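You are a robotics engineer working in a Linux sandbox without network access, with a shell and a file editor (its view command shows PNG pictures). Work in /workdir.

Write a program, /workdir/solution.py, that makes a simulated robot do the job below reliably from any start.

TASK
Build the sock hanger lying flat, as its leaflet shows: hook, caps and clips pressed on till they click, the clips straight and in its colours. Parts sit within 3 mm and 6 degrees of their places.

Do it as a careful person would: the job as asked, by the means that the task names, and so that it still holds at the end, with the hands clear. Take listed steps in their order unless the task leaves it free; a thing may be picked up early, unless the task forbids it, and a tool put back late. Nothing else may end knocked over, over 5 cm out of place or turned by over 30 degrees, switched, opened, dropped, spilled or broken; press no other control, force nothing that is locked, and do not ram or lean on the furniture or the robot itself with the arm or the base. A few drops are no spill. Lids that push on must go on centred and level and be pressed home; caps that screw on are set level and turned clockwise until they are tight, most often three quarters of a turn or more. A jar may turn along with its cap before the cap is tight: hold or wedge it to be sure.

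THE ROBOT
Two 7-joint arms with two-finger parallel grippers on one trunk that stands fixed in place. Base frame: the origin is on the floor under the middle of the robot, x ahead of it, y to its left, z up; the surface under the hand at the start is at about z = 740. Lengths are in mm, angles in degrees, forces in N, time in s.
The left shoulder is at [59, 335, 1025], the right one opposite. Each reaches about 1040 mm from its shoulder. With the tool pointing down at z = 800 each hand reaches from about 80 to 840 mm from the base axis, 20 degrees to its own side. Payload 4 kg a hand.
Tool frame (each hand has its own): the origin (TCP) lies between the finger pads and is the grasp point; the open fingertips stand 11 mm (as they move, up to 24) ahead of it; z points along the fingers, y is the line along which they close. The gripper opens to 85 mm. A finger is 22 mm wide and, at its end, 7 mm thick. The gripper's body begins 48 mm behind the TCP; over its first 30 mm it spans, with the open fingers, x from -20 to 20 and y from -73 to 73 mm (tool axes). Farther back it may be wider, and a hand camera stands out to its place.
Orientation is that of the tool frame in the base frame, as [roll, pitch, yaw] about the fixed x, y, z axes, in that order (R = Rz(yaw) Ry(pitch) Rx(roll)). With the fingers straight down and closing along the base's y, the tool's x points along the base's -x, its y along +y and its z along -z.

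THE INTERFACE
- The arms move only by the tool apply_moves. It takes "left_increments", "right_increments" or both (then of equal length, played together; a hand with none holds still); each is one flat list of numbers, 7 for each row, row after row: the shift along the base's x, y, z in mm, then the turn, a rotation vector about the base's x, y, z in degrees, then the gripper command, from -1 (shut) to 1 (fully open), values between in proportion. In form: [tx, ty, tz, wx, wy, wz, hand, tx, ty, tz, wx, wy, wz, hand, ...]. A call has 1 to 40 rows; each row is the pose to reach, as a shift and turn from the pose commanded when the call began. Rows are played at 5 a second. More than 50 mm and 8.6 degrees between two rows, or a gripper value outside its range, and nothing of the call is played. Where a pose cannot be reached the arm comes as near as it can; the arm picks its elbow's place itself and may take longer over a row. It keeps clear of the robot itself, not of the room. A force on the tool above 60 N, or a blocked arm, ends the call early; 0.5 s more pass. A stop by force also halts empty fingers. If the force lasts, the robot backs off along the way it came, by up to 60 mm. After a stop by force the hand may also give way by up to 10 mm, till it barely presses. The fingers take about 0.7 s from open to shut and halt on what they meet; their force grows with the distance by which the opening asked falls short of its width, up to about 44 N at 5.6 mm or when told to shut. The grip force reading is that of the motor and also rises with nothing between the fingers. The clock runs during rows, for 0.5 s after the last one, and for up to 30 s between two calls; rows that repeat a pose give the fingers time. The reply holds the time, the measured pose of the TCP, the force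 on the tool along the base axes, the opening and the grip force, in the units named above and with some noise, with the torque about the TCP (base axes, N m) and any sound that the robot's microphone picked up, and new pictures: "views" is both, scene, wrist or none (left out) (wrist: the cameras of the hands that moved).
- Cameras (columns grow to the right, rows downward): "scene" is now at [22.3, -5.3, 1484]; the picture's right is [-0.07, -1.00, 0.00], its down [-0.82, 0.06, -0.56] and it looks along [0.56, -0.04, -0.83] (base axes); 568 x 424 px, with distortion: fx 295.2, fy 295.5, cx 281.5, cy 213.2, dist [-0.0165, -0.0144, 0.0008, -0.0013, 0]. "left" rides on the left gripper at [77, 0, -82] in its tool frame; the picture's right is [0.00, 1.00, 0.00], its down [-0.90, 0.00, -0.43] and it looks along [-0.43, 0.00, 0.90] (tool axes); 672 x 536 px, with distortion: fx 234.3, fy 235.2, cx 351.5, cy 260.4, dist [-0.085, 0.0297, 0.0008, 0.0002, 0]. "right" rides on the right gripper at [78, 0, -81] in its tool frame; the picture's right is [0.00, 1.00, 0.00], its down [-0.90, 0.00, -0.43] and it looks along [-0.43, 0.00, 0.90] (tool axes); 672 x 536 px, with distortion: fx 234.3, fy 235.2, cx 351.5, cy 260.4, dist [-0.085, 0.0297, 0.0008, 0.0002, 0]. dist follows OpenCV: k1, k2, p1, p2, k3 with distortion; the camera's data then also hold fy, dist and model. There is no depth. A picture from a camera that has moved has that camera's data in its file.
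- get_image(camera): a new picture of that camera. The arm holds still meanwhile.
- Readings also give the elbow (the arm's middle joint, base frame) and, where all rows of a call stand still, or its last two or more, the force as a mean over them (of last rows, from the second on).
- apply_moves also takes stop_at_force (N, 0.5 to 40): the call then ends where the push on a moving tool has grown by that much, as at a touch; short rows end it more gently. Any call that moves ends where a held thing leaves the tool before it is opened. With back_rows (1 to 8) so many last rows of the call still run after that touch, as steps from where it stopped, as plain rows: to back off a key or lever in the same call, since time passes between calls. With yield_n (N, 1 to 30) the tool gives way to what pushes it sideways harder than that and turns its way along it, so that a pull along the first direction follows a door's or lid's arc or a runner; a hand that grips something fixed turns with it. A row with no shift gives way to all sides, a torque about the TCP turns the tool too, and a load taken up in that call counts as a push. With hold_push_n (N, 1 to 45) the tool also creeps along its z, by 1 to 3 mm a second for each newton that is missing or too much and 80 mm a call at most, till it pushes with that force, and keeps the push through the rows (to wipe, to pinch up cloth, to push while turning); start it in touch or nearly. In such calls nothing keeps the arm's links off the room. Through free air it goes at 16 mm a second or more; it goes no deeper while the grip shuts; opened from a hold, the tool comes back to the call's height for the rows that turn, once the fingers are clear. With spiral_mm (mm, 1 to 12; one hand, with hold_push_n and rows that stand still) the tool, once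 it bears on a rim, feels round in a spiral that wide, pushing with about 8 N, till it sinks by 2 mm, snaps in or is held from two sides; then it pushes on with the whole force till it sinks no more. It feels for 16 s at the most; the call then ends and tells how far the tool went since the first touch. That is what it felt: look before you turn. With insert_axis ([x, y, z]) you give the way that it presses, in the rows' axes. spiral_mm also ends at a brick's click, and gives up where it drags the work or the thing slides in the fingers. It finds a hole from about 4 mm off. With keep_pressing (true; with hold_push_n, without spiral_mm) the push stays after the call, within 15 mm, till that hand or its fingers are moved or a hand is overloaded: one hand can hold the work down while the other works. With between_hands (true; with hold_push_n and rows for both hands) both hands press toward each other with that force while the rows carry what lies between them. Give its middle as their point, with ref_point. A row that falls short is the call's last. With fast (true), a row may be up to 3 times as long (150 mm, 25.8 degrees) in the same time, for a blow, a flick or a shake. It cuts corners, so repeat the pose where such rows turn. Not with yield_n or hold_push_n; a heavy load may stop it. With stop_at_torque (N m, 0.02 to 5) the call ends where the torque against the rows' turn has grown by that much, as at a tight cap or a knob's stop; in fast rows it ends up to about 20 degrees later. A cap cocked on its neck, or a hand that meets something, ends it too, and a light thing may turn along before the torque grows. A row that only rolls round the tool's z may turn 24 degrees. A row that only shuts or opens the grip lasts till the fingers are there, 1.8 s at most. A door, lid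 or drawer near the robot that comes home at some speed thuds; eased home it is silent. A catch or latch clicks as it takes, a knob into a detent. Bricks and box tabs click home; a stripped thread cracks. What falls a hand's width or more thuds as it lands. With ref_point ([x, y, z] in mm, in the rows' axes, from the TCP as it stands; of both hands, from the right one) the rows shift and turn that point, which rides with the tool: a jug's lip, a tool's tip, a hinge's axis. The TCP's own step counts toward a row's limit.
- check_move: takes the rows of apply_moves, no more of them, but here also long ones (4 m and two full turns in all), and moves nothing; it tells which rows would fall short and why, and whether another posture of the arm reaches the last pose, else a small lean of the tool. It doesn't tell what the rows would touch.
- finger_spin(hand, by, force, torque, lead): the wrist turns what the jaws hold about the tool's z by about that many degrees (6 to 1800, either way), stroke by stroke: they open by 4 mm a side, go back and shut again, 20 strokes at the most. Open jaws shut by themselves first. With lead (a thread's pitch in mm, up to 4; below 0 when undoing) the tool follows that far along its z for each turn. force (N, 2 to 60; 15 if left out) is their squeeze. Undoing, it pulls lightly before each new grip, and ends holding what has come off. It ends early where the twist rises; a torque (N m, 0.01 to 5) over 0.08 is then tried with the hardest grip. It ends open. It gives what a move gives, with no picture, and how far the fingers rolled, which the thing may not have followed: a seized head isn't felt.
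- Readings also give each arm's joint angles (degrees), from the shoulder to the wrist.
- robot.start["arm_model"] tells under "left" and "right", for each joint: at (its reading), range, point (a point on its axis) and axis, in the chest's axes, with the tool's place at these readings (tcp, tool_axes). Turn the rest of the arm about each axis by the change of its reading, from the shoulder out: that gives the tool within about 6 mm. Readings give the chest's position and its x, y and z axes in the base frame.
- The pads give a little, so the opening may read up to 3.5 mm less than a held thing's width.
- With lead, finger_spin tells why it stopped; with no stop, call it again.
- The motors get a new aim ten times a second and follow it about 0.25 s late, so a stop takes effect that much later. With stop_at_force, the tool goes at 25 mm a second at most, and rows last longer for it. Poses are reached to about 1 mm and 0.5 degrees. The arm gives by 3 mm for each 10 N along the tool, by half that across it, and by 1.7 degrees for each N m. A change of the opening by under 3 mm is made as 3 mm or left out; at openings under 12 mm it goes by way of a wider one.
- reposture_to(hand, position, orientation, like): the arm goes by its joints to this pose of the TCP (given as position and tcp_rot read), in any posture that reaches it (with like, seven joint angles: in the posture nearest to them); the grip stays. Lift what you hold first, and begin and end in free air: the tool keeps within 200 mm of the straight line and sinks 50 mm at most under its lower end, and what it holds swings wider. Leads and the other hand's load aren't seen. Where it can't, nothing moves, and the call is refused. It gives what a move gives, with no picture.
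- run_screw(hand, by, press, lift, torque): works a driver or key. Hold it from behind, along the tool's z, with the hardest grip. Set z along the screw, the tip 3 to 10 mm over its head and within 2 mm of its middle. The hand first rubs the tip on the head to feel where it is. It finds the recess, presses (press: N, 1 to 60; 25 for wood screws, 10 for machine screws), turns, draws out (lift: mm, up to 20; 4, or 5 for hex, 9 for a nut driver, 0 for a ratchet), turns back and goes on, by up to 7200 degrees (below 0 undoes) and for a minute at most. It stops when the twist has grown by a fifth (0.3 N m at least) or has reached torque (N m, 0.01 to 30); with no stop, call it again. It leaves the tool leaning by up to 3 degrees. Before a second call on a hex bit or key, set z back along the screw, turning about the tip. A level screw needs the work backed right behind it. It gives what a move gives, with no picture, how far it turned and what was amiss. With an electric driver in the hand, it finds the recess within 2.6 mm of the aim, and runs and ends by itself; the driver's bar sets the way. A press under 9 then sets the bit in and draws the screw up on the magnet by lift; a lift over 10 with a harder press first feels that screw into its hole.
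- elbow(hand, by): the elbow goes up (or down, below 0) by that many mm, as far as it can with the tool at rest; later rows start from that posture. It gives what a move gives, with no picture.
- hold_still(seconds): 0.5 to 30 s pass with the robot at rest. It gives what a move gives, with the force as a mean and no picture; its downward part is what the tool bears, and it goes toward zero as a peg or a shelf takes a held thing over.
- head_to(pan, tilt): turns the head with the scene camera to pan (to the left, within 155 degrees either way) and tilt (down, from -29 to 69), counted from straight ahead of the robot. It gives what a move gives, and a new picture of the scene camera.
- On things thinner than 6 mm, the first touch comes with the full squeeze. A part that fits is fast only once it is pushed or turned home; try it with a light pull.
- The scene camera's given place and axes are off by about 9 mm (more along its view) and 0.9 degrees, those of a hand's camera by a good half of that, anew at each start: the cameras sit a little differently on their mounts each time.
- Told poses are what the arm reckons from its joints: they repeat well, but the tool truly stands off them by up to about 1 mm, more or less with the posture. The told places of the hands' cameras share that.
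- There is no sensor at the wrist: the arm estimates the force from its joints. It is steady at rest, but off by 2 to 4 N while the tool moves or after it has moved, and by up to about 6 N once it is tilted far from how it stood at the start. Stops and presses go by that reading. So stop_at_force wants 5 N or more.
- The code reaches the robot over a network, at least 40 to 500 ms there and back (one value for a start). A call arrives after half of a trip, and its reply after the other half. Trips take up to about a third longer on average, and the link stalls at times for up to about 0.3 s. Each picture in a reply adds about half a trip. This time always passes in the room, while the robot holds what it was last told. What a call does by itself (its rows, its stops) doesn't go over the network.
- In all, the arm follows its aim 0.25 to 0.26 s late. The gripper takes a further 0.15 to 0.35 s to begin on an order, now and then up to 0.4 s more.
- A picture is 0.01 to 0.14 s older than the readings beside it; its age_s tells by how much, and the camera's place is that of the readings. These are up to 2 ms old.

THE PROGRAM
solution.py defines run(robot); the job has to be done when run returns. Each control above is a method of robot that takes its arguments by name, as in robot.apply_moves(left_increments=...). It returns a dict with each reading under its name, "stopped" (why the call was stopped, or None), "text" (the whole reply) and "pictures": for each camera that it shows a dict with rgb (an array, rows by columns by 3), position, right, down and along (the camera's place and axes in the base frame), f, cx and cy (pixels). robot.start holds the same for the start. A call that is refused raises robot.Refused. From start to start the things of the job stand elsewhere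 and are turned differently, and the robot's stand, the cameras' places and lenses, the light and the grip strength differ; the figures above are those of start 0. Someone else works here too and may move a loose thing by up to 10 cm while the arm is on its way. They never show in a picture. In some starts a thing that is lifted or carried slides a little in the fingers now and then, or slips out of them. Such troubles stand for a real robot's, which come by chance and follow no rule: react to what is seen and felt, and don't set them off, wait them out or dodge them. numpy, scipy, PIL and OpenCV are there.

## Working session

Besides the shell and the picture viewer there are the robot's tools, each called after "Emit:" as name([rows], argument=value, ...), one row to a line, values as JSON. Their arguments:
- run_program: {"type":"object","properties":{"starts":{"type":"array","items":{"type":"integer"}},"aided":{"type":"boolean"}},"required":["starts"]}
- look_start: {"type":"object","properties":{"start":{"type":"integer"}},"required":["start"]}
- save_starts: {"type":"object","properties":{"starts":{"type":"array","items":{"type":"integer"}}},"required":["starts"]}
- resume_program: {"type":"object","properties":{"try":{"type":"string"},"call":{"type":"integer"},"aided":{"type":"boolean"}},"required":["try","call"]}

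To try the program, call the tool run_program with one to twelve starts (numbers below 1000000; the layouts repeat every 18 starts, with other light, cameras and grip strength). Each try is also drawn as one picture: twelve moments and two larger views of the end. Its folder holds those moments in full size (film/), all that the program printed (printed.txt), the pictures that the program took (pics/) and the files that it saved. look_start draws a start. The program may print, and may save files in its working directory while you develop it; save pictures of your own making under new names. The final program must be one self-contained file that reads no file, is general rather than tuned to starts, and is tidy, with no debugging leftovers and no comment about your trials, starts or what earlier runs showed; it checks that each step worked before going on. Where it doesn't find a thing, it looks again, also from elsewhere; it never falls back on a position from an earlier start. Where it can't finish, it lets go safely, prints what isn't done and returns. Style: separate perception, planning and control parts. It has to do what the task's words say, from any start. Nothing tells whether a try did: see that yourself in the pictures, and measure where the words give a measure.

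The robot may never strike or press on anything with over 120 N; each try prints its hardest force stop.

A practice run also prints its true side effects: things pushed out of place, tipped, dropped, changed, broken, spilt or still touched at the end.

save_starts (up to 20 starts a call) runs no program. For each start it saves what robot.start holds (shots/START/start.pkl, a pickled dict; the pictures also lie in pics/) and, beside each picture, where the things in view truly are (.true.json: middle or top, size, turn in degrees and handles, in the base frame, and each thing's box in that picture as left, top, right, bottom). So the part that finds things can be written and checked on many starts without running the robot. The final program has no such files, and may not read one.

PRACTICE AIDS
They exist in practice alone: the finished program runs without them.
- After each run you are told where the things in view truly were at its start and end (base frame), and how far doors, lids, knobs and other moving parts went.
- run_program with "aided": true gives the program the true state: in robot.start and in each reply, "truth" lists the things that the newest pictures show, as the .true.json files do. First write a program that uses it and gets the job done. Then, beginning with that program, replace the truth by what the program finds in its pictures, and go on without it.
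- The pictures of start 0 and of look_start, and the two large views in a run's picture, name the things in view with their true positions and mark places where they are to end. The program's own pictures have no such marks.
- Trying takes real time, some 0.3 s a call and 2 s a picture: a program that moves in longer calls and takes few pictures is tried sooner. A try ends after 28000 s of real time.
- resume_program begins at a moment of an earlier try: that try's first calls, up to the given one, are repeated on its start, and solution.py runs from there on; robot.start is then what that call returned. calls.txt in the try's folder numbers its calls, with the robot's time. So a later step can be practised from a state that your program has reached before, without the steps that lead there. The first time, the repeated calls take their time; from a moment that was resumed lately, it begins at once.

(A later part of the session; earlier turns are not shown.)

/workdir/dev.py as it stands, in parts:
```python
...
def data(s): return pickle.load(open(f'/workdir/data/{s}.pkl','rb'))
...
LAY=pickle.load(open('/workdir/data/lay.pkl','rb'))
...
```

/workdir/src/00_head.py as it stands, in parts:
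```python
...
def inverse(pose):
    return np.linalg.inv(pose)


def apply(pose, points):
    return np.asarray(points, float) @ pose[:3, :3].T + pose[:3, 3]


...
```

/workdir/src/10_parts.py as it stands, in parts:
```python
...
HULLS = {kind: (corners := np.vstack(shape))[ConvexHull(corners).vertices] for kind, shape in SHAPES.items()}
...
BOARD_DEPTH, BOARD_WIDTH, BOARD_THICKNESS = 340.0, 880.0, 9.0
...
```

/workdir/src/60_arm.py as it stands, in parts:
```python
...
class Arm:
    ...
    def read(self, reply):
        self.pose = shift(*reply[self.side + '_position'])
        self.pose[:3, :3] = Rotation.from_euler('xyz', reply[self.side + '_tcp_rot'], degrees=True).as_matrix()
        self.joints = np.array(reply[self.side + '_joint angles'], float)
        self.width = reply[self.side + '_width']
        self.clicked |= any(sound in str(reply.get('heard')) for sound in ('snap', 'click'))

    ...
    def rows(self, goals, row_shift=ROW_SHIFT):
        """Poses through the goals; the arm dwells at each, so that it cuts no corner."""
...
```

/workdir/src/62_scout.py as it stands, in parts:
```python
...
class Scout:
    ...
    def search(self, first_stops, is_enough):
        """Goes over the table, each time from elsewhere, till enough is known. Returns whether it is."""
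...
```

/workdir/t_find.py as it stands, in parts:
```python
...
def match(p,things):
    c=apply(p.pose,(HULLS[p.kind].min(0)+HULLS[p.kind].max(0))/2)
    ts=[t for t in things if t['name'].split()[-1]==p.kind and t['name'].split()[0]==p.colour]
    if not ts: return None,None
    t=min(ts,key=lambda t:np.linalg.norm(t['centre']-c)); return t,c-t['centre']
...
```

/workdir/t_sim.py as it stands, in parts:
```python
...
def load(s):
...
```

```bash
cd /workdir && grep -n "class Relief" -A52 src/*.py | cut -d- -f3- | head -80; grep -n "def find_rim" -A22 src/24_layout.py; grep -n "BOARD_DEPTH\b.*=" src/*.py; cat dev.py build.sh rs.py; ls shots | tr '\n' ' '
```

```text
src/26_find.py:11:class Relief:
    """The height of the table, the board and some parts, on a 1 mm grid."""
    CORNER, SIZE = np.array([100, -900]), (1000, 1800)

    def __init__(self, board, rim, parts=()):
        self.board, self.rim = board, rim
        self.heights = np.full(self.SIZE, board[2, 3] - BOARD_THICKNESS, np.float32)
        solids = [apply(board, box(-BOARD_DEPTH / 2, BOARD_DEPTH / 2, -BOARD_WIDTH / 2, BOARD_WIDTH / 2, 0, 0)[0])]
        solids += [apply(part.pose, solid) for part in parts for solid in SHAPES[part.kind]]
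        for solid in sorted(solids, key=lambda solid: solid[:, 2].max()):
            corners = np.round((solid[:, :2] - self.CORNER)[:, ::-1] * 16).astype(np.int32)
            cv2.fillConvexPoly(self.heights, cv2.convexHull(corners), float(solid[:, 2].max()), cv2.LINE_8, 4)

    def look_up(self, grid, points):
        index = np.clip(np.round(points[..., :2] - self.CORNER).astype(int), 0, np.array(self.SIZE) - 1)
        return grid[index[..., 0], index[..., 1]]

    def at(self, points):
        return self.look_up(self.heights, points)

    @cached_property
    def footing(self):
        return cv2.erode(self.heights, np.ones((3, 3)))

    @cached_property
    def spaces(self):
        level = self.board[2, 3]
        bare = (np.abs(self.heights - level) < 0.01) | (np.abs(self.heights - level + BOARD_THICKNESS) < 0.01)
        return cv2.distanceTransform(np.uint8(bare), cv2.DIST_L2, 3)

    def space(self, points):
        """The level distance to the nearest part."""
        return self.look_up(self.spaces, points)

    def crowds(self, part):
        return self.space(apply(part.pose, CLOUDS[part.kind][::5])).min() < ROOM_ROUND_WORK

    def beyond_board(self, points):
        """How far points lie outside the board's edge: below zero if they are over the board."""
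        x, y, _ = np.moveaxis(np.abs(apply(inverse(self.board), points)), -1, 0)
        return np.maximum(x - BOARD_DEPTH / 2, y - BOARD_WIDTH / 2)

    def bears(self, part):
        """Whether a part lies wholly over the board."""
        return self.beyond_board(apply(part.pose, HULLS[part.kind])).max() < 0

    def on_table(self, points):
        x, y, _ = np.moveaxis(apply(inverse(self.board), points), -1, 0)
        return (-self.rim < x + BOARD_DEPTH / 2) & (x < BOARD_DEPTH / 2 + 200) & (abs(y) < TABLE_WIDTH / 2 - 25)

    def settle(self, kind, rest, x, y, yaw):
        """The pose in which a part comes to lie lowest with its middle over x, y."""
        pose = lying(kind, rest, x, y, yaw, 0.0)
64:def find_rim(views, board):
65-    """How much of the table lies before the board: it ends where the picture darkens along its whole width."""
66-    back, across = np.meshgrid(np.arange(4.0, 120.0), np.arange(-480, 480, 8.0), indexing='ij')
67-    points = apply(board, np.stack([-BOARD_DEPTH / 2 - back, across, 0 * back - BOARD_THICKNESS], -1))
68-    steps = []
69-    for view in views:
70-        pixels = view.pixels(points)
71-        logs, seen = sample(view.logs, pixels), sample(view.clear, pixels) > 0
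72-        steps.append(np.where(seen[:-4] & seen[4:], np.tanh(5 * (logs[:-4] - logs[4:])[..., 2]), 0))
73-    return float(back[2 + np.argmax(np.hstack(steps).sum(1)), 0])
74-
75-
76-def measure_cast(view, board):
77-    """A camera's colour cast, from its view of the board."""
78-    logs, seen = TopView(place_of(board), (140, 400), 6).lay(view, view.logs)
79-    return view.camera.cast + np.median(logs[seen] - logs[seen][:, 1:2], axis=0) - WOOD_TINT
80-
81-
82-def find_rail(views, board, kind, colour, yaws=range(0, 360, 4)):
83-    """The pose of the frame or the bar as it lies the right way up on or by the board, or None."""
84-    grid = TopView(apply(board, [60, 0, RAIL_HEIGHT]), (260, 570), 3)
85-    best = (0.3, None)
86-    for view in views:
src/10_parts.py:181:BOARD_DEPTH, BOARD_WIDTH, BOARD_THICKNESS = 340.0, 880.0, 9.0
import pickle,glob,time,sys
for _f in sorted(glob.glob('/workdir/'+__import__('os').environ.get('SRC','src')+'/*.py')): exec(compile(open(_f).read(),_f,'exec'))
np.set_printoptions(suppress=True,precision=2,linewidth=200)
def data(s): return pickle.load(open(f'/workdir/data/{s}.pkl','rb'))
def save(n,im): cv2.imwrite('/workdir/v/'+n,np.ascontiguousarray(im[...,::-1]))
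def grid(ims,n):
    h=max(i.shape[0] for i in ims); w=max(i.shape[1] for i in ims)
    ims=[np.pad(i,((0,h-i.shape[0]),(0,w-i.shape[1]),(0,0))) for i in ims]; ims+=[ims[0]*0]*(-len(ims)%n)
    return np.vstack([np.hstack(ims[i:i+n]) for i in range(0,len(ims),n)])
def label(im,t,y=14): return cv2.putText(np.ascontiguousarray(im),str(t),(2,y),0,.45,(0,255,0),1)
def nominal(D):
    F=np.array([t for t in D['things'] if 'frame' in t['name']][0]['centre'])
    fx,y0=515+50*round((F[0]-515)/50),-15+50*round((F[1]+15)/50)
    if abs(F[0]-548)<2: fx=615
    return fx-65,y0
def true_pose(t):
    k=t['name'].split()[-1]; c=(np.min(HULLS[k],0)+np.max(HULLS[k],0))/2
    return shift(*t['centre'])@turn(z=t['yaw']+90)@shift(*-c)
def cast_of(D,side):
    bx,y0=nominal(D); X,Y=np.meshgrid(np.arange(-150,150,5)+bx,np.arange(-420,420,5)+y0); B=np.stack([X,Y,X*0+749],-1)
    p=[p for p in D['pics'] if p['side']==side and p['tag']=='cal'][1]; v=View(p,Camera(),p['tool'],p['width']); uv=v.pixels(B)
    l=sample(v.logs,uv)[sample(v.clear,uv)>0]; return np.median(l-l[:,1:2],0)-WOOD_TINT
def overlay(v,shape,pose,im=None,z=1,col=(0,255,0),colour=None):
    if im is None: im=cv2.resize(v.rgb,None,fx=z,fy=z,interpolation=cv2.INTER_CUBIC)
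    px,n,_=v.outline(shape,inverse(v.pose)@pose)
    for q in (px+.5)*z-.5:
        x,y=np.round(q).astype(int)
        if 0<=x<im.shape[1] and 0<=y<im.shape[0]: im[y,x]=col
    return im
CAL=pickle.load(open('/workdir/data/cal.pkl','rb'))
def views_of(s,D=None):
    D=D or data(s); cams={side:Camera(CAL[s,side][0],CAL[s,side][1],True) for side in SIDES}; out=[]
    for p in D['pics']:
        v=View(p,cams[p['side']],p['tool'],p['width']); v.tag=p['tag'] if isinstance(p['tag'],str) else 'part'; v.side=p['side']; v.truth=p['truth']
        v.target=None if isinstance(p['tag'],str) else p['tag'][1]; out.append(v)
    return D,out
def crop(v,X,r,z,im=None):
    c=v.pixels(np.array(X,float)); im=cv2.resize(v.rgb,None,fx=z,fy=z,interpolation=cv2.INTER_CUBIC) if im is None else im
    return cv2.getRectSubPix(im,(2*r*z,2*r*z),tuple((c+.5)*z))
LAY=pickle.load(open('/workdir/data/lay.pkl','rb'))
def hidden_of(s,v): return grown(v.mask(SHAPES['frame'],CAL[s,v.side][2])|v.mask(LEAFLET_STAND,LAY[s][2]),6)
import json
from PIL import Image
def run_dir(r): return sorted(glob.glob(f'/workdir/runs/*{r}*'))[-1]
_L={}
def looks(r):
    d=run_dir(r)
    if d not in _L: _L[d]=pickle.load(open(d+'/looks.pkl','rb'))
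    return _L[d]['looks']
def relook(r,n):
    """view, scene, held as they were when picture n was taken"""
    d=run_dir(r); L=[l for l in looks(r) if l['n']==n][0]
    fs=sorted((f for f in glob.glob(d+'/pics/*.png') if not f.split('/')[-1].startswith('000')),key=lambda f:int(f.split('/')[-1].split('_')[0]))
    f=fs[len(fs)-len(looks(r))+[l['n'] for l in looks(r)].index(n)][:-4]; p=json.load(open(f+'.json')); p['rgb']=np.array(Image.open(f+'.png').convert('RGB'))
    v=View(p,Camera(L['mount'],L['cast'],L['calibrated']),L['tool'],L['width']); v.truth=L['truth']; v.number=n; S=L['scene']; sc=None
    if S:
        sc=Scene(S['board'],S['rim'],S['frame']); sc.leaflet=S['leaflet']
        sc.loose=[sc.frame if q[0]=='frame' else Part(*q) for q in S['loose']]
        if S['slots']:
            cs=[c for c,_ in S['slots']]; sc.steps=building_steps(cs[-12:-6],cs[-6:])
            for s,(c,fl) in zip(sc.slots,S['slots']): s.filled=fl
        if S['bar'] is not None: sc.bar=Part('bar','teal',S['bar'])
    return v,sc,L['held'] and Part(*L['held'])
def draw_scene(v,sc,held=None,z=2):
    im=cv2.resize(v.rgb,None,fx=z,fy=z,interpolation=cv2.INTER_CUBIC)
    for p in sc.built(): overlay(v,SHAPES[p.kind],p.pose,im,z,(0,255,0))
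    for p in sc.loose: overlay(v,SHAPES[p.kind],p.pose,im,z,(255,0,255))
    if held: overlay(v,SHAPES[held.kind],held.pose,im,z,(255,255,255))
    return im
TOOL_IN_CAM={}
def final_view(run,calrun,n):
    """a picture of a run without log, with the calibration of another run on the same start"""
    f=glob.glob(f'{run_dir(run)}/pics/{n:03d}_*.png')[0][:-4]; side=f.split('_')[-1]
    L=[l for l in looks(calrun) if l['side']==side][-1]; v0=relook(calrun,L['n'])[0]
    p=json.load(open(f+'.json')); p['rgb']=np.array(Image.open(f+'.png').convert('RGB'))
    v=View(p,v0.camera,np.eye(4),85); v.tool=v.told@inverse(v0.told)@v0.tool; v.number=n; return v
#!/bin/bash
# build.sh [final] [extra python lines]
cd /workdir
cat src/*.py > solution.py
if [ "$1" != final ]; then
  cat wrap/dev_wrap.py >> solution.py
  [ -n "$1" ] && printf '%s\n' "$1" >> solution.py
fi
python3 -c "import ast;ast.parse(open('solution.py').read())" && wc -l solution.py
"""rs.py RUN CALL [extra] : solution.py that takes up the state of the last picture up to CALL"""
import sys,pickle,glob,base64,subprocess
d=sorted(glob.glob(f'runs/*{sys.argv[1]}*'))[-1]; call=int(sys.argv[2]); L=pickle.load(open(d+'/looks.pkl','rb'))
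looks=[l for l in L['looks'] if l['n']<=call+1]
state=dict(start={k:L['start'][k] for k in ('arm_model','chest position')},scene=looks[-1]['scene'],side=looks[-1]['side'],
  cams={s:[(l['mount'],l['cast']) for l in looks if l['side']==s][-1] for s in ('left','right')})
subprocess.run(['./build.sh','MOST_TROUBLES = 8; MOST_STEPS = 60'])
open('solution.py','a').write(f"STATE = pickle.loads(__import__('base64').b64decode({base64.b64encode(pickle.dumps(state))!r}))\n"+open('wrap/resume.py').read()+(open(sys.argv[3]).read() if len(sys.argv)>3 else ''))
0 1 10 11 12 13 14 15 16 17 18 2 22 24 3 4 41 5 6 7 8 86 9 
```

```bash
cd /workdir && cat > t_edge.py <<'EOF'
exec(open('dev.py').read())
for s in range(18):
    try: D=data(s)
    except Exception as e: print(s,'nodata'); continue
    if s not in LAY: print(s,'nolay'); continue
    board,rim=LAY[s][0],LAY[s][1]
    out=[]
    for t in D['things']:
        k=t['name'].split()[-1]
        if k not in HULLS: continue
        x=apply(inverse(board),np.array(t['centre'],float))[0]+BOARD_DEPTH/2+rim
        out.append((round(x),k))
    out.sort()
    print(s,'board x',round(board[0,3]),'rim',rim,[o for o in out if o[0]<90])
EOF
python3 t_edge.py; cat wrap/dev_wrap.py wrap/resume.py; ls tx; grep -n "def building_steps" -A22 src/10_parts.py
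```

```text
0 board x 460 rim 39.0 [(11, 'clip'), (50, 'clip'), (78, 'bar')]
1 nodata
2 board x 560 rim 39.0 [(45, 'clip'), (78, 'bar'), (84, 'clip'), (87, 'clip')]
3 board x 611 rim 40.0 [(40, 'clip'), (57, 'clip'), (88, 'bar')]
4 nodata
5 board x 661 rim 39.0 [(15, 'clip'), (62, 'clip'), (77, 'bar'), (79, 'clip')]
6 board x 660 rim 41.0 [(10, 'bar'), (57, 'clip')]
7 board x 610 rim 38.0 [(59, 'clip'), (67, 'clip'), (69, 'clip'), (79, 'clip')]
8 board x 559 rim 39.0 [(43, 'clip'), (58, 'clip'), (67, 'clip'), (79, 'bar')]
9 board x 560 rim 40.0 [(7, 'bar'), (64, 'clip'), (77, 'clip'), (78, 'clip'), (83, 'clip')]
10 board x 610 rim 39.0 [(55, 'clip'), (78, 'bar'), (81, 'clip')]
11 board x 560 rim 38.0 [(37, 'clip'), (48, 'clip'), (77, 'bar'), (80, 'clip'), (89, 'clip')]
12 board x 611 rim 39.0 [(21, 'clip'), (43, 'clip'), (47, 'clip'), (77, 'bar')]
13 board x 611 rim 39.0 [(56, 'clip'), (59, 'clip'), (71, 'bar'), (71, 'clip'), (77, 'clip')]
14 board x 659 rim 39.0 [(22, 'bar'), (48, 'clip'), (66, 'clip'), (69, 'clip')]
15 board x 551 rim 29.0 [(12, 'clip'), (54, 'clip'), (62, 'clip'), (63, 'clip'), (68, 'bar'), (71, 'clip')]
16 board x 654 rim 34.0 [(13, 'clip'), (66, 'clip'), (69, 'clip'), (75, 'bar')]
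17 board x 610 rim 39.0 [(18, 'clip'), (53, 'clip'), (74, 'clip')]


# ---------------------------------------------------------------- development logging
import pickle, time, traceback, functools
np.set_printoptions(suppress=True, precision=2, linewidth=250)
LOG = open('log.txt', 'w')
DEV = dict(depth=0, calls=0, looks=[], t=0.0, cpu=time.process_time())
def P(*a): print('  ' * DEV['depth'] + ' '.join(str(x) for x in a), file=LOG, flush=True)
def ps(pose): return f'[{pose[0,3]:.1f} {pose[1,3]:.1f} {pose[2,3]:.1f} h{heading(pose):.1f} t{np.degrees(np.arccos(np.clip(pose[2,2],-1,1))):.1f}]'
def ts(pose):
    y = heading(pose @ DOWN); r = rotation_vector(turn(z=-y) @ pose @ DOWN)
    return f'[{pose[0,3]:.1f} {pose[1,3]:.1f} {pose[2,3]:.1f} y{y:.1f} p{-r[1]:.1f} r{r[0]:.1f}]'
def show(x):
    if isinstance(x, Part): return f'{x.name} r{x.rest} {ps(x.pose)} s{x.score:.2f}' + (f' on<{x.slot.name}>' if x.slot else '')
    if isinstance(x, Slot): return f'<{x.name}>'
    if isinstance(x, Grasp): return f'G({show(x.part)} tool{ts(x.tool)} w{x.width:.1f} o{x.opening:.1f})'
    if isinstance(x, Plan): return f'Plan({x.side} {show(x.grasp)} -> {show(x.slot) if x.slot else ps(x.target)})'
    if isinstance(x, Nudge): return f'Nudge({x.side} {show(x.part)} tool{ts(x.tool)} {show(x.stroke)})'
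    if isinstance(x, Removal): return f'Removal({x.side} {show(x.grasp)} by {ps(x.motion)})'
    if isinstance(x, View): return f'view{getattr(x, "number", "")}'
    if isinstance(x, np.ndarray): return (ts(x) if x[2, 2] < -0.2 else ps(x)) if x.shape == (4, 4) else str(x)
    if isinstance(x, (list, tuple)): return '(' + ', '.join(show(y) for y in x[:12]) + ')'
    if isinstance(x, float): return f'{x:.2f}'
    return str(x)[:80]
def traced(owner, name, result=True, args=True):
    f = getattr(owner, name) if owner else globals()[name]
    @functools.wraps(f)
    def g(*a, **k):
        P(f'> {name}', *(show(x) for x in a[1 if owner else 0:] if args)); DEV['depth'] += 1; t0 = time.process_time()
        try: r = f(*a, **k)
        finally: DEV['depth'] -= 1
        if result and r is not None: P(f'< {name}', show(r), f'({time.process_time() - t0:.1f}s)')
        return r
    setattr(owner, name, g) if owner else globals().__setitem__(name, g)
class Spy:
    def __init__(self, robot): self.r, self.start, self.Refused = robot, robot.start, robot.Refused
    def __getattr__(self, name):
        def call(**k):
            try: o = getattr(self.r, name)(**k)
            except self.Refused as x: P('REFUSED', name, x); raise
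            DEV['calls'] += 1; DEV['t'] = o.get('t', DEV['t']); DEV['reply'] = o
            side = k.get('hand') or k.get('camera') or ('left' if 'left_increments' in k else 'right')
            if name != 'get_image':
                pose = shift(*o[side + '_position']); pose[:3, :3] = Rotation.from_euler('xyz', o[side + '_tcp_rot'], degrees=True).as_matrix()
                n = len(k.get(side + '_increments', ())) // 7
                P(f'#{DEV["calls"]} {DEV["t"]:.0f}s {side[0]} {name if not n else n}', ts(pose), 'F', np.array(o.get(side + '_mean force', o[side + '_contact_force'])).round(0), f'w{o[side + "_width"]}',
                  'J', np.round(o[side + '_joint angles'][:3]).astype(int), 'E', round(o[side + '_elbow'][1]), {a: b for a, b in k.items() if a in ('stop_at_force', 'hold_push_n')} or '', 'STOP ' + str(o['stopped'])[-50:] if o.get('stopped') else '', 'HEARD ' + str(o['heard']) if o.get('heard') else '')
            return o
        return call
_look = Arm.look
def look(self):
    v = _look(self); v.number = DEV['calls'] + 1; b = DEV.get('builder'); sc = b and b.scene
    parts = lambda l: [(p.kind, p.colour, p.pose.copy(), p.rest) for p in l]
    DEV['looks'].append(dict(n=v.number, side=self.side, tool=v.tool, width=v.width, mount=self.camera.mount, cast=self.camera.cast, calibrated=self.camera.calibrated,
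        held=self.grasp and parts([self.held])[0], truth=DEV['reply'].get('truth'),
        scene=sc and dict(board=sc.board, rim=sc.rim, leaflet=sc.leaflet, frame=sc.frame.pose, bar=sc.bar and sc.bar.pose, loose=parts(sc.loose), slots=[(s.colour, s.filled) for s in sc.slots])))
    P(f'#{DEV["calls"]} picture {v.number:03d}_{self.side}')
    return v
Arm.look = look
_observe = Scene.observe
def observe(self, view, focus, radius, held=None):
    t0 = time.process_time(); before = {id(p): (p, p.pose) for p in self.loose}; _observe(self, view, focus, radius, held)
    P(f'observe {show(view)} {np.array(focus)} {radius:.0f} ({time.process_time() - t0:.1f}s)')
    for p in self.loose:
        if id(p) not in before: P('   new', show(p))
        elif p in self.fresh: P('   fresh', show(p), 'moved', (p.pose - before[id(p)][1])[:3, 3])
    for p, _ in before.values():
        if p not in self.loose: P('   gone', show(p))
Scene.observe = observe
_track = Scene.track
def track(self, view, rail, held=None):
    b = rail.pose; f = _track(self, view, rail, held); P('track', rail.kind, f'{f:.2f}', ps(rail.pose), 'moved', ps(inverse(b) @ rail.pose)); return f
Scene.track = track
_there = is_still_there
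def is_still_there(view, part):
    r = _there(view, part); P('THERE', r, show(part), show(view)); DEV['looks'][-1]['there'] = (part.kind, part.colour, part.pose.copy(), part.rest); return r
_held = find_held
def find_held(view, part):
    r = _held(view, part); d = inverse(part.pose) @ r.pose; P('held', show(r), 'moved', d[:3, 3], rotation_vector(d)); return r
for _o, _names in ((Scout, 'find_workplace survey read_leaflet look_at review search'), (Builder, 'recover'),
                   (Handler, 'pick ease_off_work nudge move_work lay_down thread thread_link press_home press_with_fingertips mount straighten set_down')):
    for _n in _names.split(): traced(_o, _n)
traced(Planner, 'next_plan', args=False); traced(Scene, 'fill'); traced(Scene, 'loosen'); traced(Arm, 'press'); traced(None, 'calibrate', args=False)
_seat = Scene.seat_error
def seat_error(self, view, slot):
    r = _seat(self, view, slot); P('seat', slot.name, None if r is None else ps(r)); return r
Scene.seat_error = seat_error
_inspect = Scout.inspect
def inspect(self):
    r = _inspect(self); P('INSPECTED', '; '.join(f"{s.name[4:]} " + ('None' if e is None else f'{e[0,3]:.1f} {e[1,3]:.1f} h{heading(e):.1f}') for s, e in r.items())); return r
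Scout.inspect = inspect
_init = Scout.__init__
def __init__(self, arms): DEV['builder'] = self; _init(self, arms)
Scout.__init__ = __init__
_Tinit = Trouble.__init__
def _t(self, *a): P('!! TROUBLE', *a); _Tinit(self, *a)
Trouble.__init__ = _t
_run = run
def run(robot):
    try: _run(Spy(robot))
    except Exception: P(traceback.format_exc()); print(traceback.format_exc()[-900:])
    finally:
        P('END', DEV['calls'], 'calls', DEV['t'], 's; cpu', round(time.process_time() - DEV['cpu']))
        pickle.dump(dict(looks=DEV['looks'], start={k: v for k, v in robot.start.items() if k != 'pictures'}), open('looks.pkl', 'wb'))
_kin = Kinematics.__init__
Kinematics.__init__ = lambda self, start, side: _kin(self, STATE['start'], side)
def explore(self):
    S = STATE['scene']; sc = self.scene = Scene(S['board'], S['rim'], S['frame']); sc.leaflet = S['leaflet']
    sc.loose = [sc.frame if q[0] == 'frame' else Part(*q) for q in S['loose']]
    cs = [c for c, _ in S['slots']]; sc.steps = building_steps(cs[-12:-6], cs[-6:])
    for s, (c, fl) in zip(sc.slots, S['slots']): s.filled = fl
    if S['bar'] is not None: sc.bar = Part('bar', 'teal', S['bar'])
    self.arms.set_room(middle=sc.board[1, 3], half_width=TABLE_WIDTH / 2 - 10, leaflet=sc.leaflet, leaflet_width=LEAFLET_WIDTH + 20)
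    for arm, other in itertools.permutations(self.arms):
        arm.reach.set_room(other_hand=place_of(other.reach.parking) + [30, 0, 0])
        arm.camera.mount, arm.camera.cast = STATE['cams'][arm.side]; arm.camera.calibrated = True
    self.arms.working = self.arms.both[STATE['side']]
Scout.explore = explore
elbow.py
faults.py
hook.py
mem.py
old_holds.py
phantom.py
ramp.py
s182.py
s185.py
s203.py
short.py
still.py
swivel.py
tillhook.py
165:def building_steps(frame_colours, bar_colours):
166-    """The leaflet's steps in their order, each as the slots that it fills."""
167-    ends = list(zip(SIDES, END_PINS))
168-    return [
169-        [Slot('frame', 'white', 'board', shift(FRAME_ON_BOARD), 'the frame')],
170-        [Slot('hook', 'teal', 'frame', shift(APEX), 'the hook')],
171-        [Slot('bar', 'teal', 'frame', shift(-RAIL_SPACING), 'the bar')],
172-        [Slot('link', 'grey', 'frame', shift(-RAIL_SPACING / 2, y, RAIL_HEIGHT), f'the {side} link')
173-         for side, y in ends],
174-        [Slot('cap', 'black', base, shift(0, y, CAP_SEAT), f"the {base}'s {side} cap")
175-         for base in ('frame', 'bar') for side, y in ends],
176-        *([Slot('clip', colour, base, shift(0, y), f"the {base}'s clip {number}")
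177-           for number, (colour, y) in enumerate(zip(colours, CLIP_PINS), 1)]
178-          for base, colours in (('frame', frame_colours), ('bar', bar_colours)))]
179-
180-
181-BOARD_DEPTH, BOARD_WIDTH, BOARD_THICKNESS = 340.0, 880.0, 9.0
182-BOARD = [box(x, x + 34, y, y + 40, 0, 0)[0] for x in np.arange(-170, 170, 34) for y in np.arange(-440, 440, 40)]
183-TABLE_HEIGHT, TABLE_WIDTH = 740.0, 1240.0
184-LEAFLET_WIDTH, LEAFLET_HEIGHT, LEAFLET_LEAN = 420.0, 297.0, 30.0
185-FULL_OPENING = 85.0
186-
187-
```

```bash
cd /workdir && cat > t_carry.py <<'EOF'
import re,glob,pickle,numpy as np,sys,collections
tot=collections.Counter(); rows=[]
for f in sorted(glob.glob('runs/*/log.txt')):
    n=int(f.split('/')[1][:3])
    if n<int(sys.argv[1]) or 'start' not in f: continue
    try: L=pickle.load(open(f[:-7]+'looks.pkl','rb'))['looks']
    except Exception: continue
    S=[l['scene'] for l in L if l['scene'] and l['scene']['slots']]
    if not S: continue
    edge=S[-1]['board'][0,3]-170-S[-1]['rim']; tot['runs']+=1
    held=False; state=None
    for line in open(f):
        s=line.strip()
        if s.startswith('> pick'): state='pick'; what=s[9:40]; tot['picks']+=1; seq=[]
        elif s.startswith('> mount') or s.startswith('> lay_down'):
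            state='carry'; first=True
            if s.startswith('> lay_down'):
                tot['laid']+=1; x=float(re.search(r'\[(\S+) ',s).group(1))-edge
                if x<90: tot['laid near']+=1
        elif 'picture' in s or 'TROUBLE' in s:
            if state=='carry': state=None
        m=re.match(r'#(\d+) (\d+)s (\w) (\S+) \[(\S+) (\S+) (\S+) ',s)
        if m and state=='carry':
            x,y,z=map(float,m.group(5,6,7))
            if z>870:
                tot['high']+=first; first=False
                if x-edge<110: rows.append((f.split('/')[1],m.group(1),what,round(x),round(y),round(z),'from edge',round(x-edge)))
print(tot)
for r in rows: print(*r)
EOF
python3 t_carry.py 70
```

```text
Counter({'picks': 152, 'laid': 82, 'high': 23, 'runs': 19, 'laid near': 8})
082_start185 28 grey link r2 [577.3 -365.0 762. 500 -260 880 from edge 48
082_start185 29 grey link r2 [577.3 -365.0 762. 500 -261 880 from edge 48
085_start185 214 grey link r1 [544.4 -163.0 759. 530 -162 880 from edge 79
085_start185 215 grey link r1 [544.4 -163.0 759. 530 -162 880 from edge 79
087_start185 183 grey link r1 [525.4 -163.4 759. 501 -260 880 from edge 49
087_start185 184 grey link r1 [525.4 -163.4 759. 501 -260 880 from edge 49
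087_start203 211 grey link r1 [534.8 -162.2 759. 500 -260 881 from edge 49
087_start5 165 grey link r0 [853.7 -497.3 740. 500 -261 879 from edge 48
087_start59 199 grey link r1 [534.9 -162.8 759. 549 -163 880 from edge 98
087_start59 200 grey link r1 [534.9 -162.8 759. 549 -164 880 from edge 98
087_start77 165 grey link r0 [854.2 -495.7 740. 500 -260 879 from edge 48
087_start77 185 grey link r1 [542.5 -160.9 759. 527 -160 880 from edge 76
087_start77 186 grey link r1 [542.5 -160.9 759. 527 -159 880 from edge 76
087_start95 213 grey link r1 [533.8 -163.7 758. 500 -260 881 from edge 51
088_start203 37 grey link r1 [542.1 -160.9 759. 527 -162 880 from edge 76
088_start203 38 grey link r1 [542.1 -160.9 759. 527 -162 881 from edge 76
```

```bash
cd /workdir && python3 t_carry.py 45 | awk 'NR==1 || $NF<70' | cut -c1-120 | head -40; python3 - <<'EOF'
# how far do parts that slipped end from where they were lost?
import re,glob,numpy as np
rows=[]
for f in sorted(glob.glob('/workdir/runs/*/log.txt')):
    L=open(f).read().split('\n')
    for i,l in enumerate(L):
        m=re.search(r'TROUBLE the (\w+ \w+) has slipped',l)
        if not m: continue
        j=i
        while j>0 and not re.search(r'#(\d+) (\d+)s (\w) (\S+) \[',L[j]): j-=1
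        p=np.array(re.search(r'\[(\S+) (\S+) (\S+) ',L[j]).groups(),float)
        best=None
        for k in range(i,min(len(L),i+45)):
            if 'next_plan' in L[k]: break
            q=re.search(r'new '+m.group(1)+r' r(\d) \[(\S+) (\S+) ',L[k])
            if q:
                d=np.hypot(float(q.group(2))-p[0],float(q.group(3))-p[1])
                if best is None or d<best[0]: best=(round(d),q.group(1))
        rows.append((m.group(1).split()[1],round(p[2]),best))
for kind in ('cap','clip','link','hook','bar','frame'):
    print(kind,sorted(set((r[1],r[2]) for r in rows if r[0]==kind and r[2])), 'unseen',sum(1 for r in rows if r[0]==kind and not r[2]))
EOF
```

```text
Counter({'picks': 301, 'laid': 129, 'high': 39, 'runs': 33, 'laid near': 11})
068_start104 582 yellow clip r0 [484.3 -432.7 75 496 -452 880 from edge 46
068_start104 583 yellow clip r0 [484.3 -432.7 75 496 -452 880 from edge 46
068_start97 534 yellow clip r0 [408.5 258.1 738 417 239 880 from edge 17
068_start97 535 yellow clip r0 [408.5 258.1 738 417 238 881 from edge 17
082_start185 28 grey link r2 [577.3 -365.0 762. 500 -260 880 from edge 48
082_start185 29 grey link r2 [577.3 -365.0 762. 500 -261 880 from edge 48
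087_start185 183 grey link r1 [525.4 -163.4 759. 501 -260 880 from edge 49
087_start185 184 grey link r1 [525.4 -163.4 759. 501 -260 880 from edge 49
087_start203 211 grey link r1 [534.8 -162.2 759. 500 -260 881 from edge 49
087_start5 165 grey link r0 [853.7 -497.3 740. 500 -261 879 from edge 48
087_start77 165 grey link r0 [854.2 -495.7 740. 500 -260 879 from edge 48
087_start95 213 grey link r1 [533.8 -163.7 758. 500 -260 881 from edge 51
cap [(818, (107, '2')), (819, (109, '1')), (872, (58, '0'))] unseen 0
clip [(799, (32, '0')), (816, (40, '0')), (818, (28, '0')), (818, (40, '0')), (819, (20, '0')), (819, (34, '0')), (819, (65, '1')), (819, (83, '0')), (820, (43, '1')), (820, (51, '0')), (820, (60, '0'))] unseen 0
link [(819, (15, '0'))] unseen 0
hook [(822, (12, '0')), (824, (3, '0'))] unseen 0
bar [(818, (5, '0')), (820, (34, '0'))] unseen 1
frame [] unseen 0
```

```bash
cd /workdir && for f in runs/*/printed.txt; do n=$(grep -c "can be found" $f); if [ $n -gt 0 ]; then echo "$(dirname $f) $n $(tail -1 $f | cut -c1-60)"; fi; done | tail -30; cat ed.py; grep -n "CLOUDS\b.*=\|ROOM_ROUND_WORK.*=\|^ROW_SHIFT" -B1 -A3 src/10_parts.py src/26_find.py src/40_kinematics.py | head -60; sed -n 1,12p src/26_find.py; cat runs/08[4-9]_start*/printed.txt runs/09*/printed.txt | sed 's/red \|blue \|yellow //; s/clip [0-9]/clip/' | sort | uniq -c | sort -rn | head -40
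```

```text
runs/026_start35 9 Not done: the bar's clip 6
runs/035_start63 1 The sock hanger is built.
runs/062_start97 25 Not done: the hook, the bar, the left link, the right link, 
runs/086_start203 25 Not done: the right link, the frame's left cap, the frame's 
runs/091_start90007 23 Not done: the bar's clip 3
def sub(path, old, new, count=1):
    path='/workdir/'+path; s=open(path).read(); assert old in s, (path, old[:60]); open(path,'w').write(s.replace(old,new,count))
def between(path, first, last, new):
    path='/workdir/'+path; s=open(path).read(); a=s.index(first); b=s.index(last,a) if last else len(s); open(path,'w').write(s[:a]+new+s[b:])
HEAD,KIT,VIEW,LAY,FIND,S,KIN,P,A,SC,H,J=['src/'+n+'.py' for n in '00_head 10_parts 20_view 24_layout 26_find 30_scene 40_kinematics 44_plan 60_arm 62_scout 64_handler 70_job'.split()]
W='wrap/dev_wrap.py'
src/10_parts.py-103-
src/10_parts.py:104:CLOUDS = {kind: cloud(shape) for kind, shape in SHAPES.items()}
src/10_parts.py-105-
src/10_parts.py-106-
src/10_parts.py-107-def lying(kind, rest, x, y, yaw, level):
--
src/26_find.py-6-
src/26_find.py:7:ROOM_ROUND_WORK = 14.0  # that the fingers need
src/26_find.py-8-PATCH_HEIGHT = 6.0  # above the board, at which a patch of colour is first taken to lie
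src/26_find.py-9-
src/26_find.py-10-
--
src/40_kinematics.py-18-GIVE_ALONG, GIVE_ACROSS, GIVE_AROUND = 0.32, 0.06, 1.2  # of the hand itself: mm per N, and degrees per N m
src/40_kinematics.py:19:ROW_SHIFT, ROW_TURN = 45.0, 8.0
src/40_kinematics.py-20-
src/40_kinematics.py-21-
src/40_kinematics.py-22-def shoulder_play(joints):


# ======================================================================================
# Perception: the parts
# ======================================================================================

ROOM_ROUND_WORK = 14.0  # that the fingers need
PATCH_HEIGHT = 6.0  # above the board, at which a patch of colour is first taken to lie


class Relief:
    """The height of the table, the board and some parts, on a 1 mm grid."""
     25 Trouble: no grey link can be found and taken
     25 The sock hanger is built.
     23 Trouble: no clip can be found and taken
     14 Trouble: the clip has slipped out of the fingers
     11 Stopped: the job makes no headway
      7 Trouble: the clip has moved
      6 Not done: the frame's left cap, the bar's left cap, the frame's clip, the frame's clip 2, the frame's clip 3, the frame's clip 4, the frame's clip 5, the frame's clip 6, the bar's clip 1, the bar's clip 2, the bar's clip 3, the bar's clip 4, the bar's clip 5, the bar's clip 6
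      4 Trouble: the fingers met something at the clip
      4 Trouble: the black cap has moved
      3 Trouble: the teal hook has slipped out of the fingers
      3 Trouble: the part for the bar's clip is held badly
      3 Trouble: the grey link has slipped out of the fingers
      3 Trouble: the fingers missed the grey link
      3 Trouble: the black cap has slipped out of the fingers
      3 Not done: the frame's left cap, the bar's left cap, the bar's right cap, the frame's clip, the frame's clip 2, the frame's clip 3, the frame's clip 4, the frame's clip 5, the frame's clip 6, the bar's clip 1, the bar's clip 2, the bar's clip 3, the bar's clip 4, the bar's clip 5, the bar's clip 6
      2 Trouble: the teal bar has moved
      2 Trouble: the fingers missed the teal hook
      2 Trouble: the fingers met something at the grey link
      2 Stopped: too much went wrong
      2 Not done: the bar's left cap, the frame's clip, the frame's clip 2, the frame's clip 3, the frame's clip 4, the frame's clip 5, the frame's clip 6, the bar's clip 1, the bar's clip 2, the bar's clip 3, the bar's clip 4, the bar's clip 5, the bar's clip 6
      1 Trouble: the work has moved far
      1 Trouble: the teal bar has slipped out of the fingers
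      1 Trouble: the pin for the frame's left cap wasn't found
      1 Trouble: the part for the frame's clip is held badly
      1 Trouble: the part for the bar's right cap is held badly
      1 Trouble: the grey link has moved
      1 Trouble: the fingers have no room at the frame's clip
      1 Trouble: the fingers have no room at the bar's clip
      1 Trouble: resumed
      1 Not done: the right link, the frame's left cap, the frame's right cap, the bar's left cap, the bar's right cap, the frame's clip, the frame's clip 2, the frame's clip 3, the frame's clip 4, the frame's clip 5, the frame's clip 6, the bar's clip 1, the bar's clip 2, the bar's clip 3, the bar's clip 4, the bar's clip 5, the bar's clip 6
      1 Not done: the bar's clip
```

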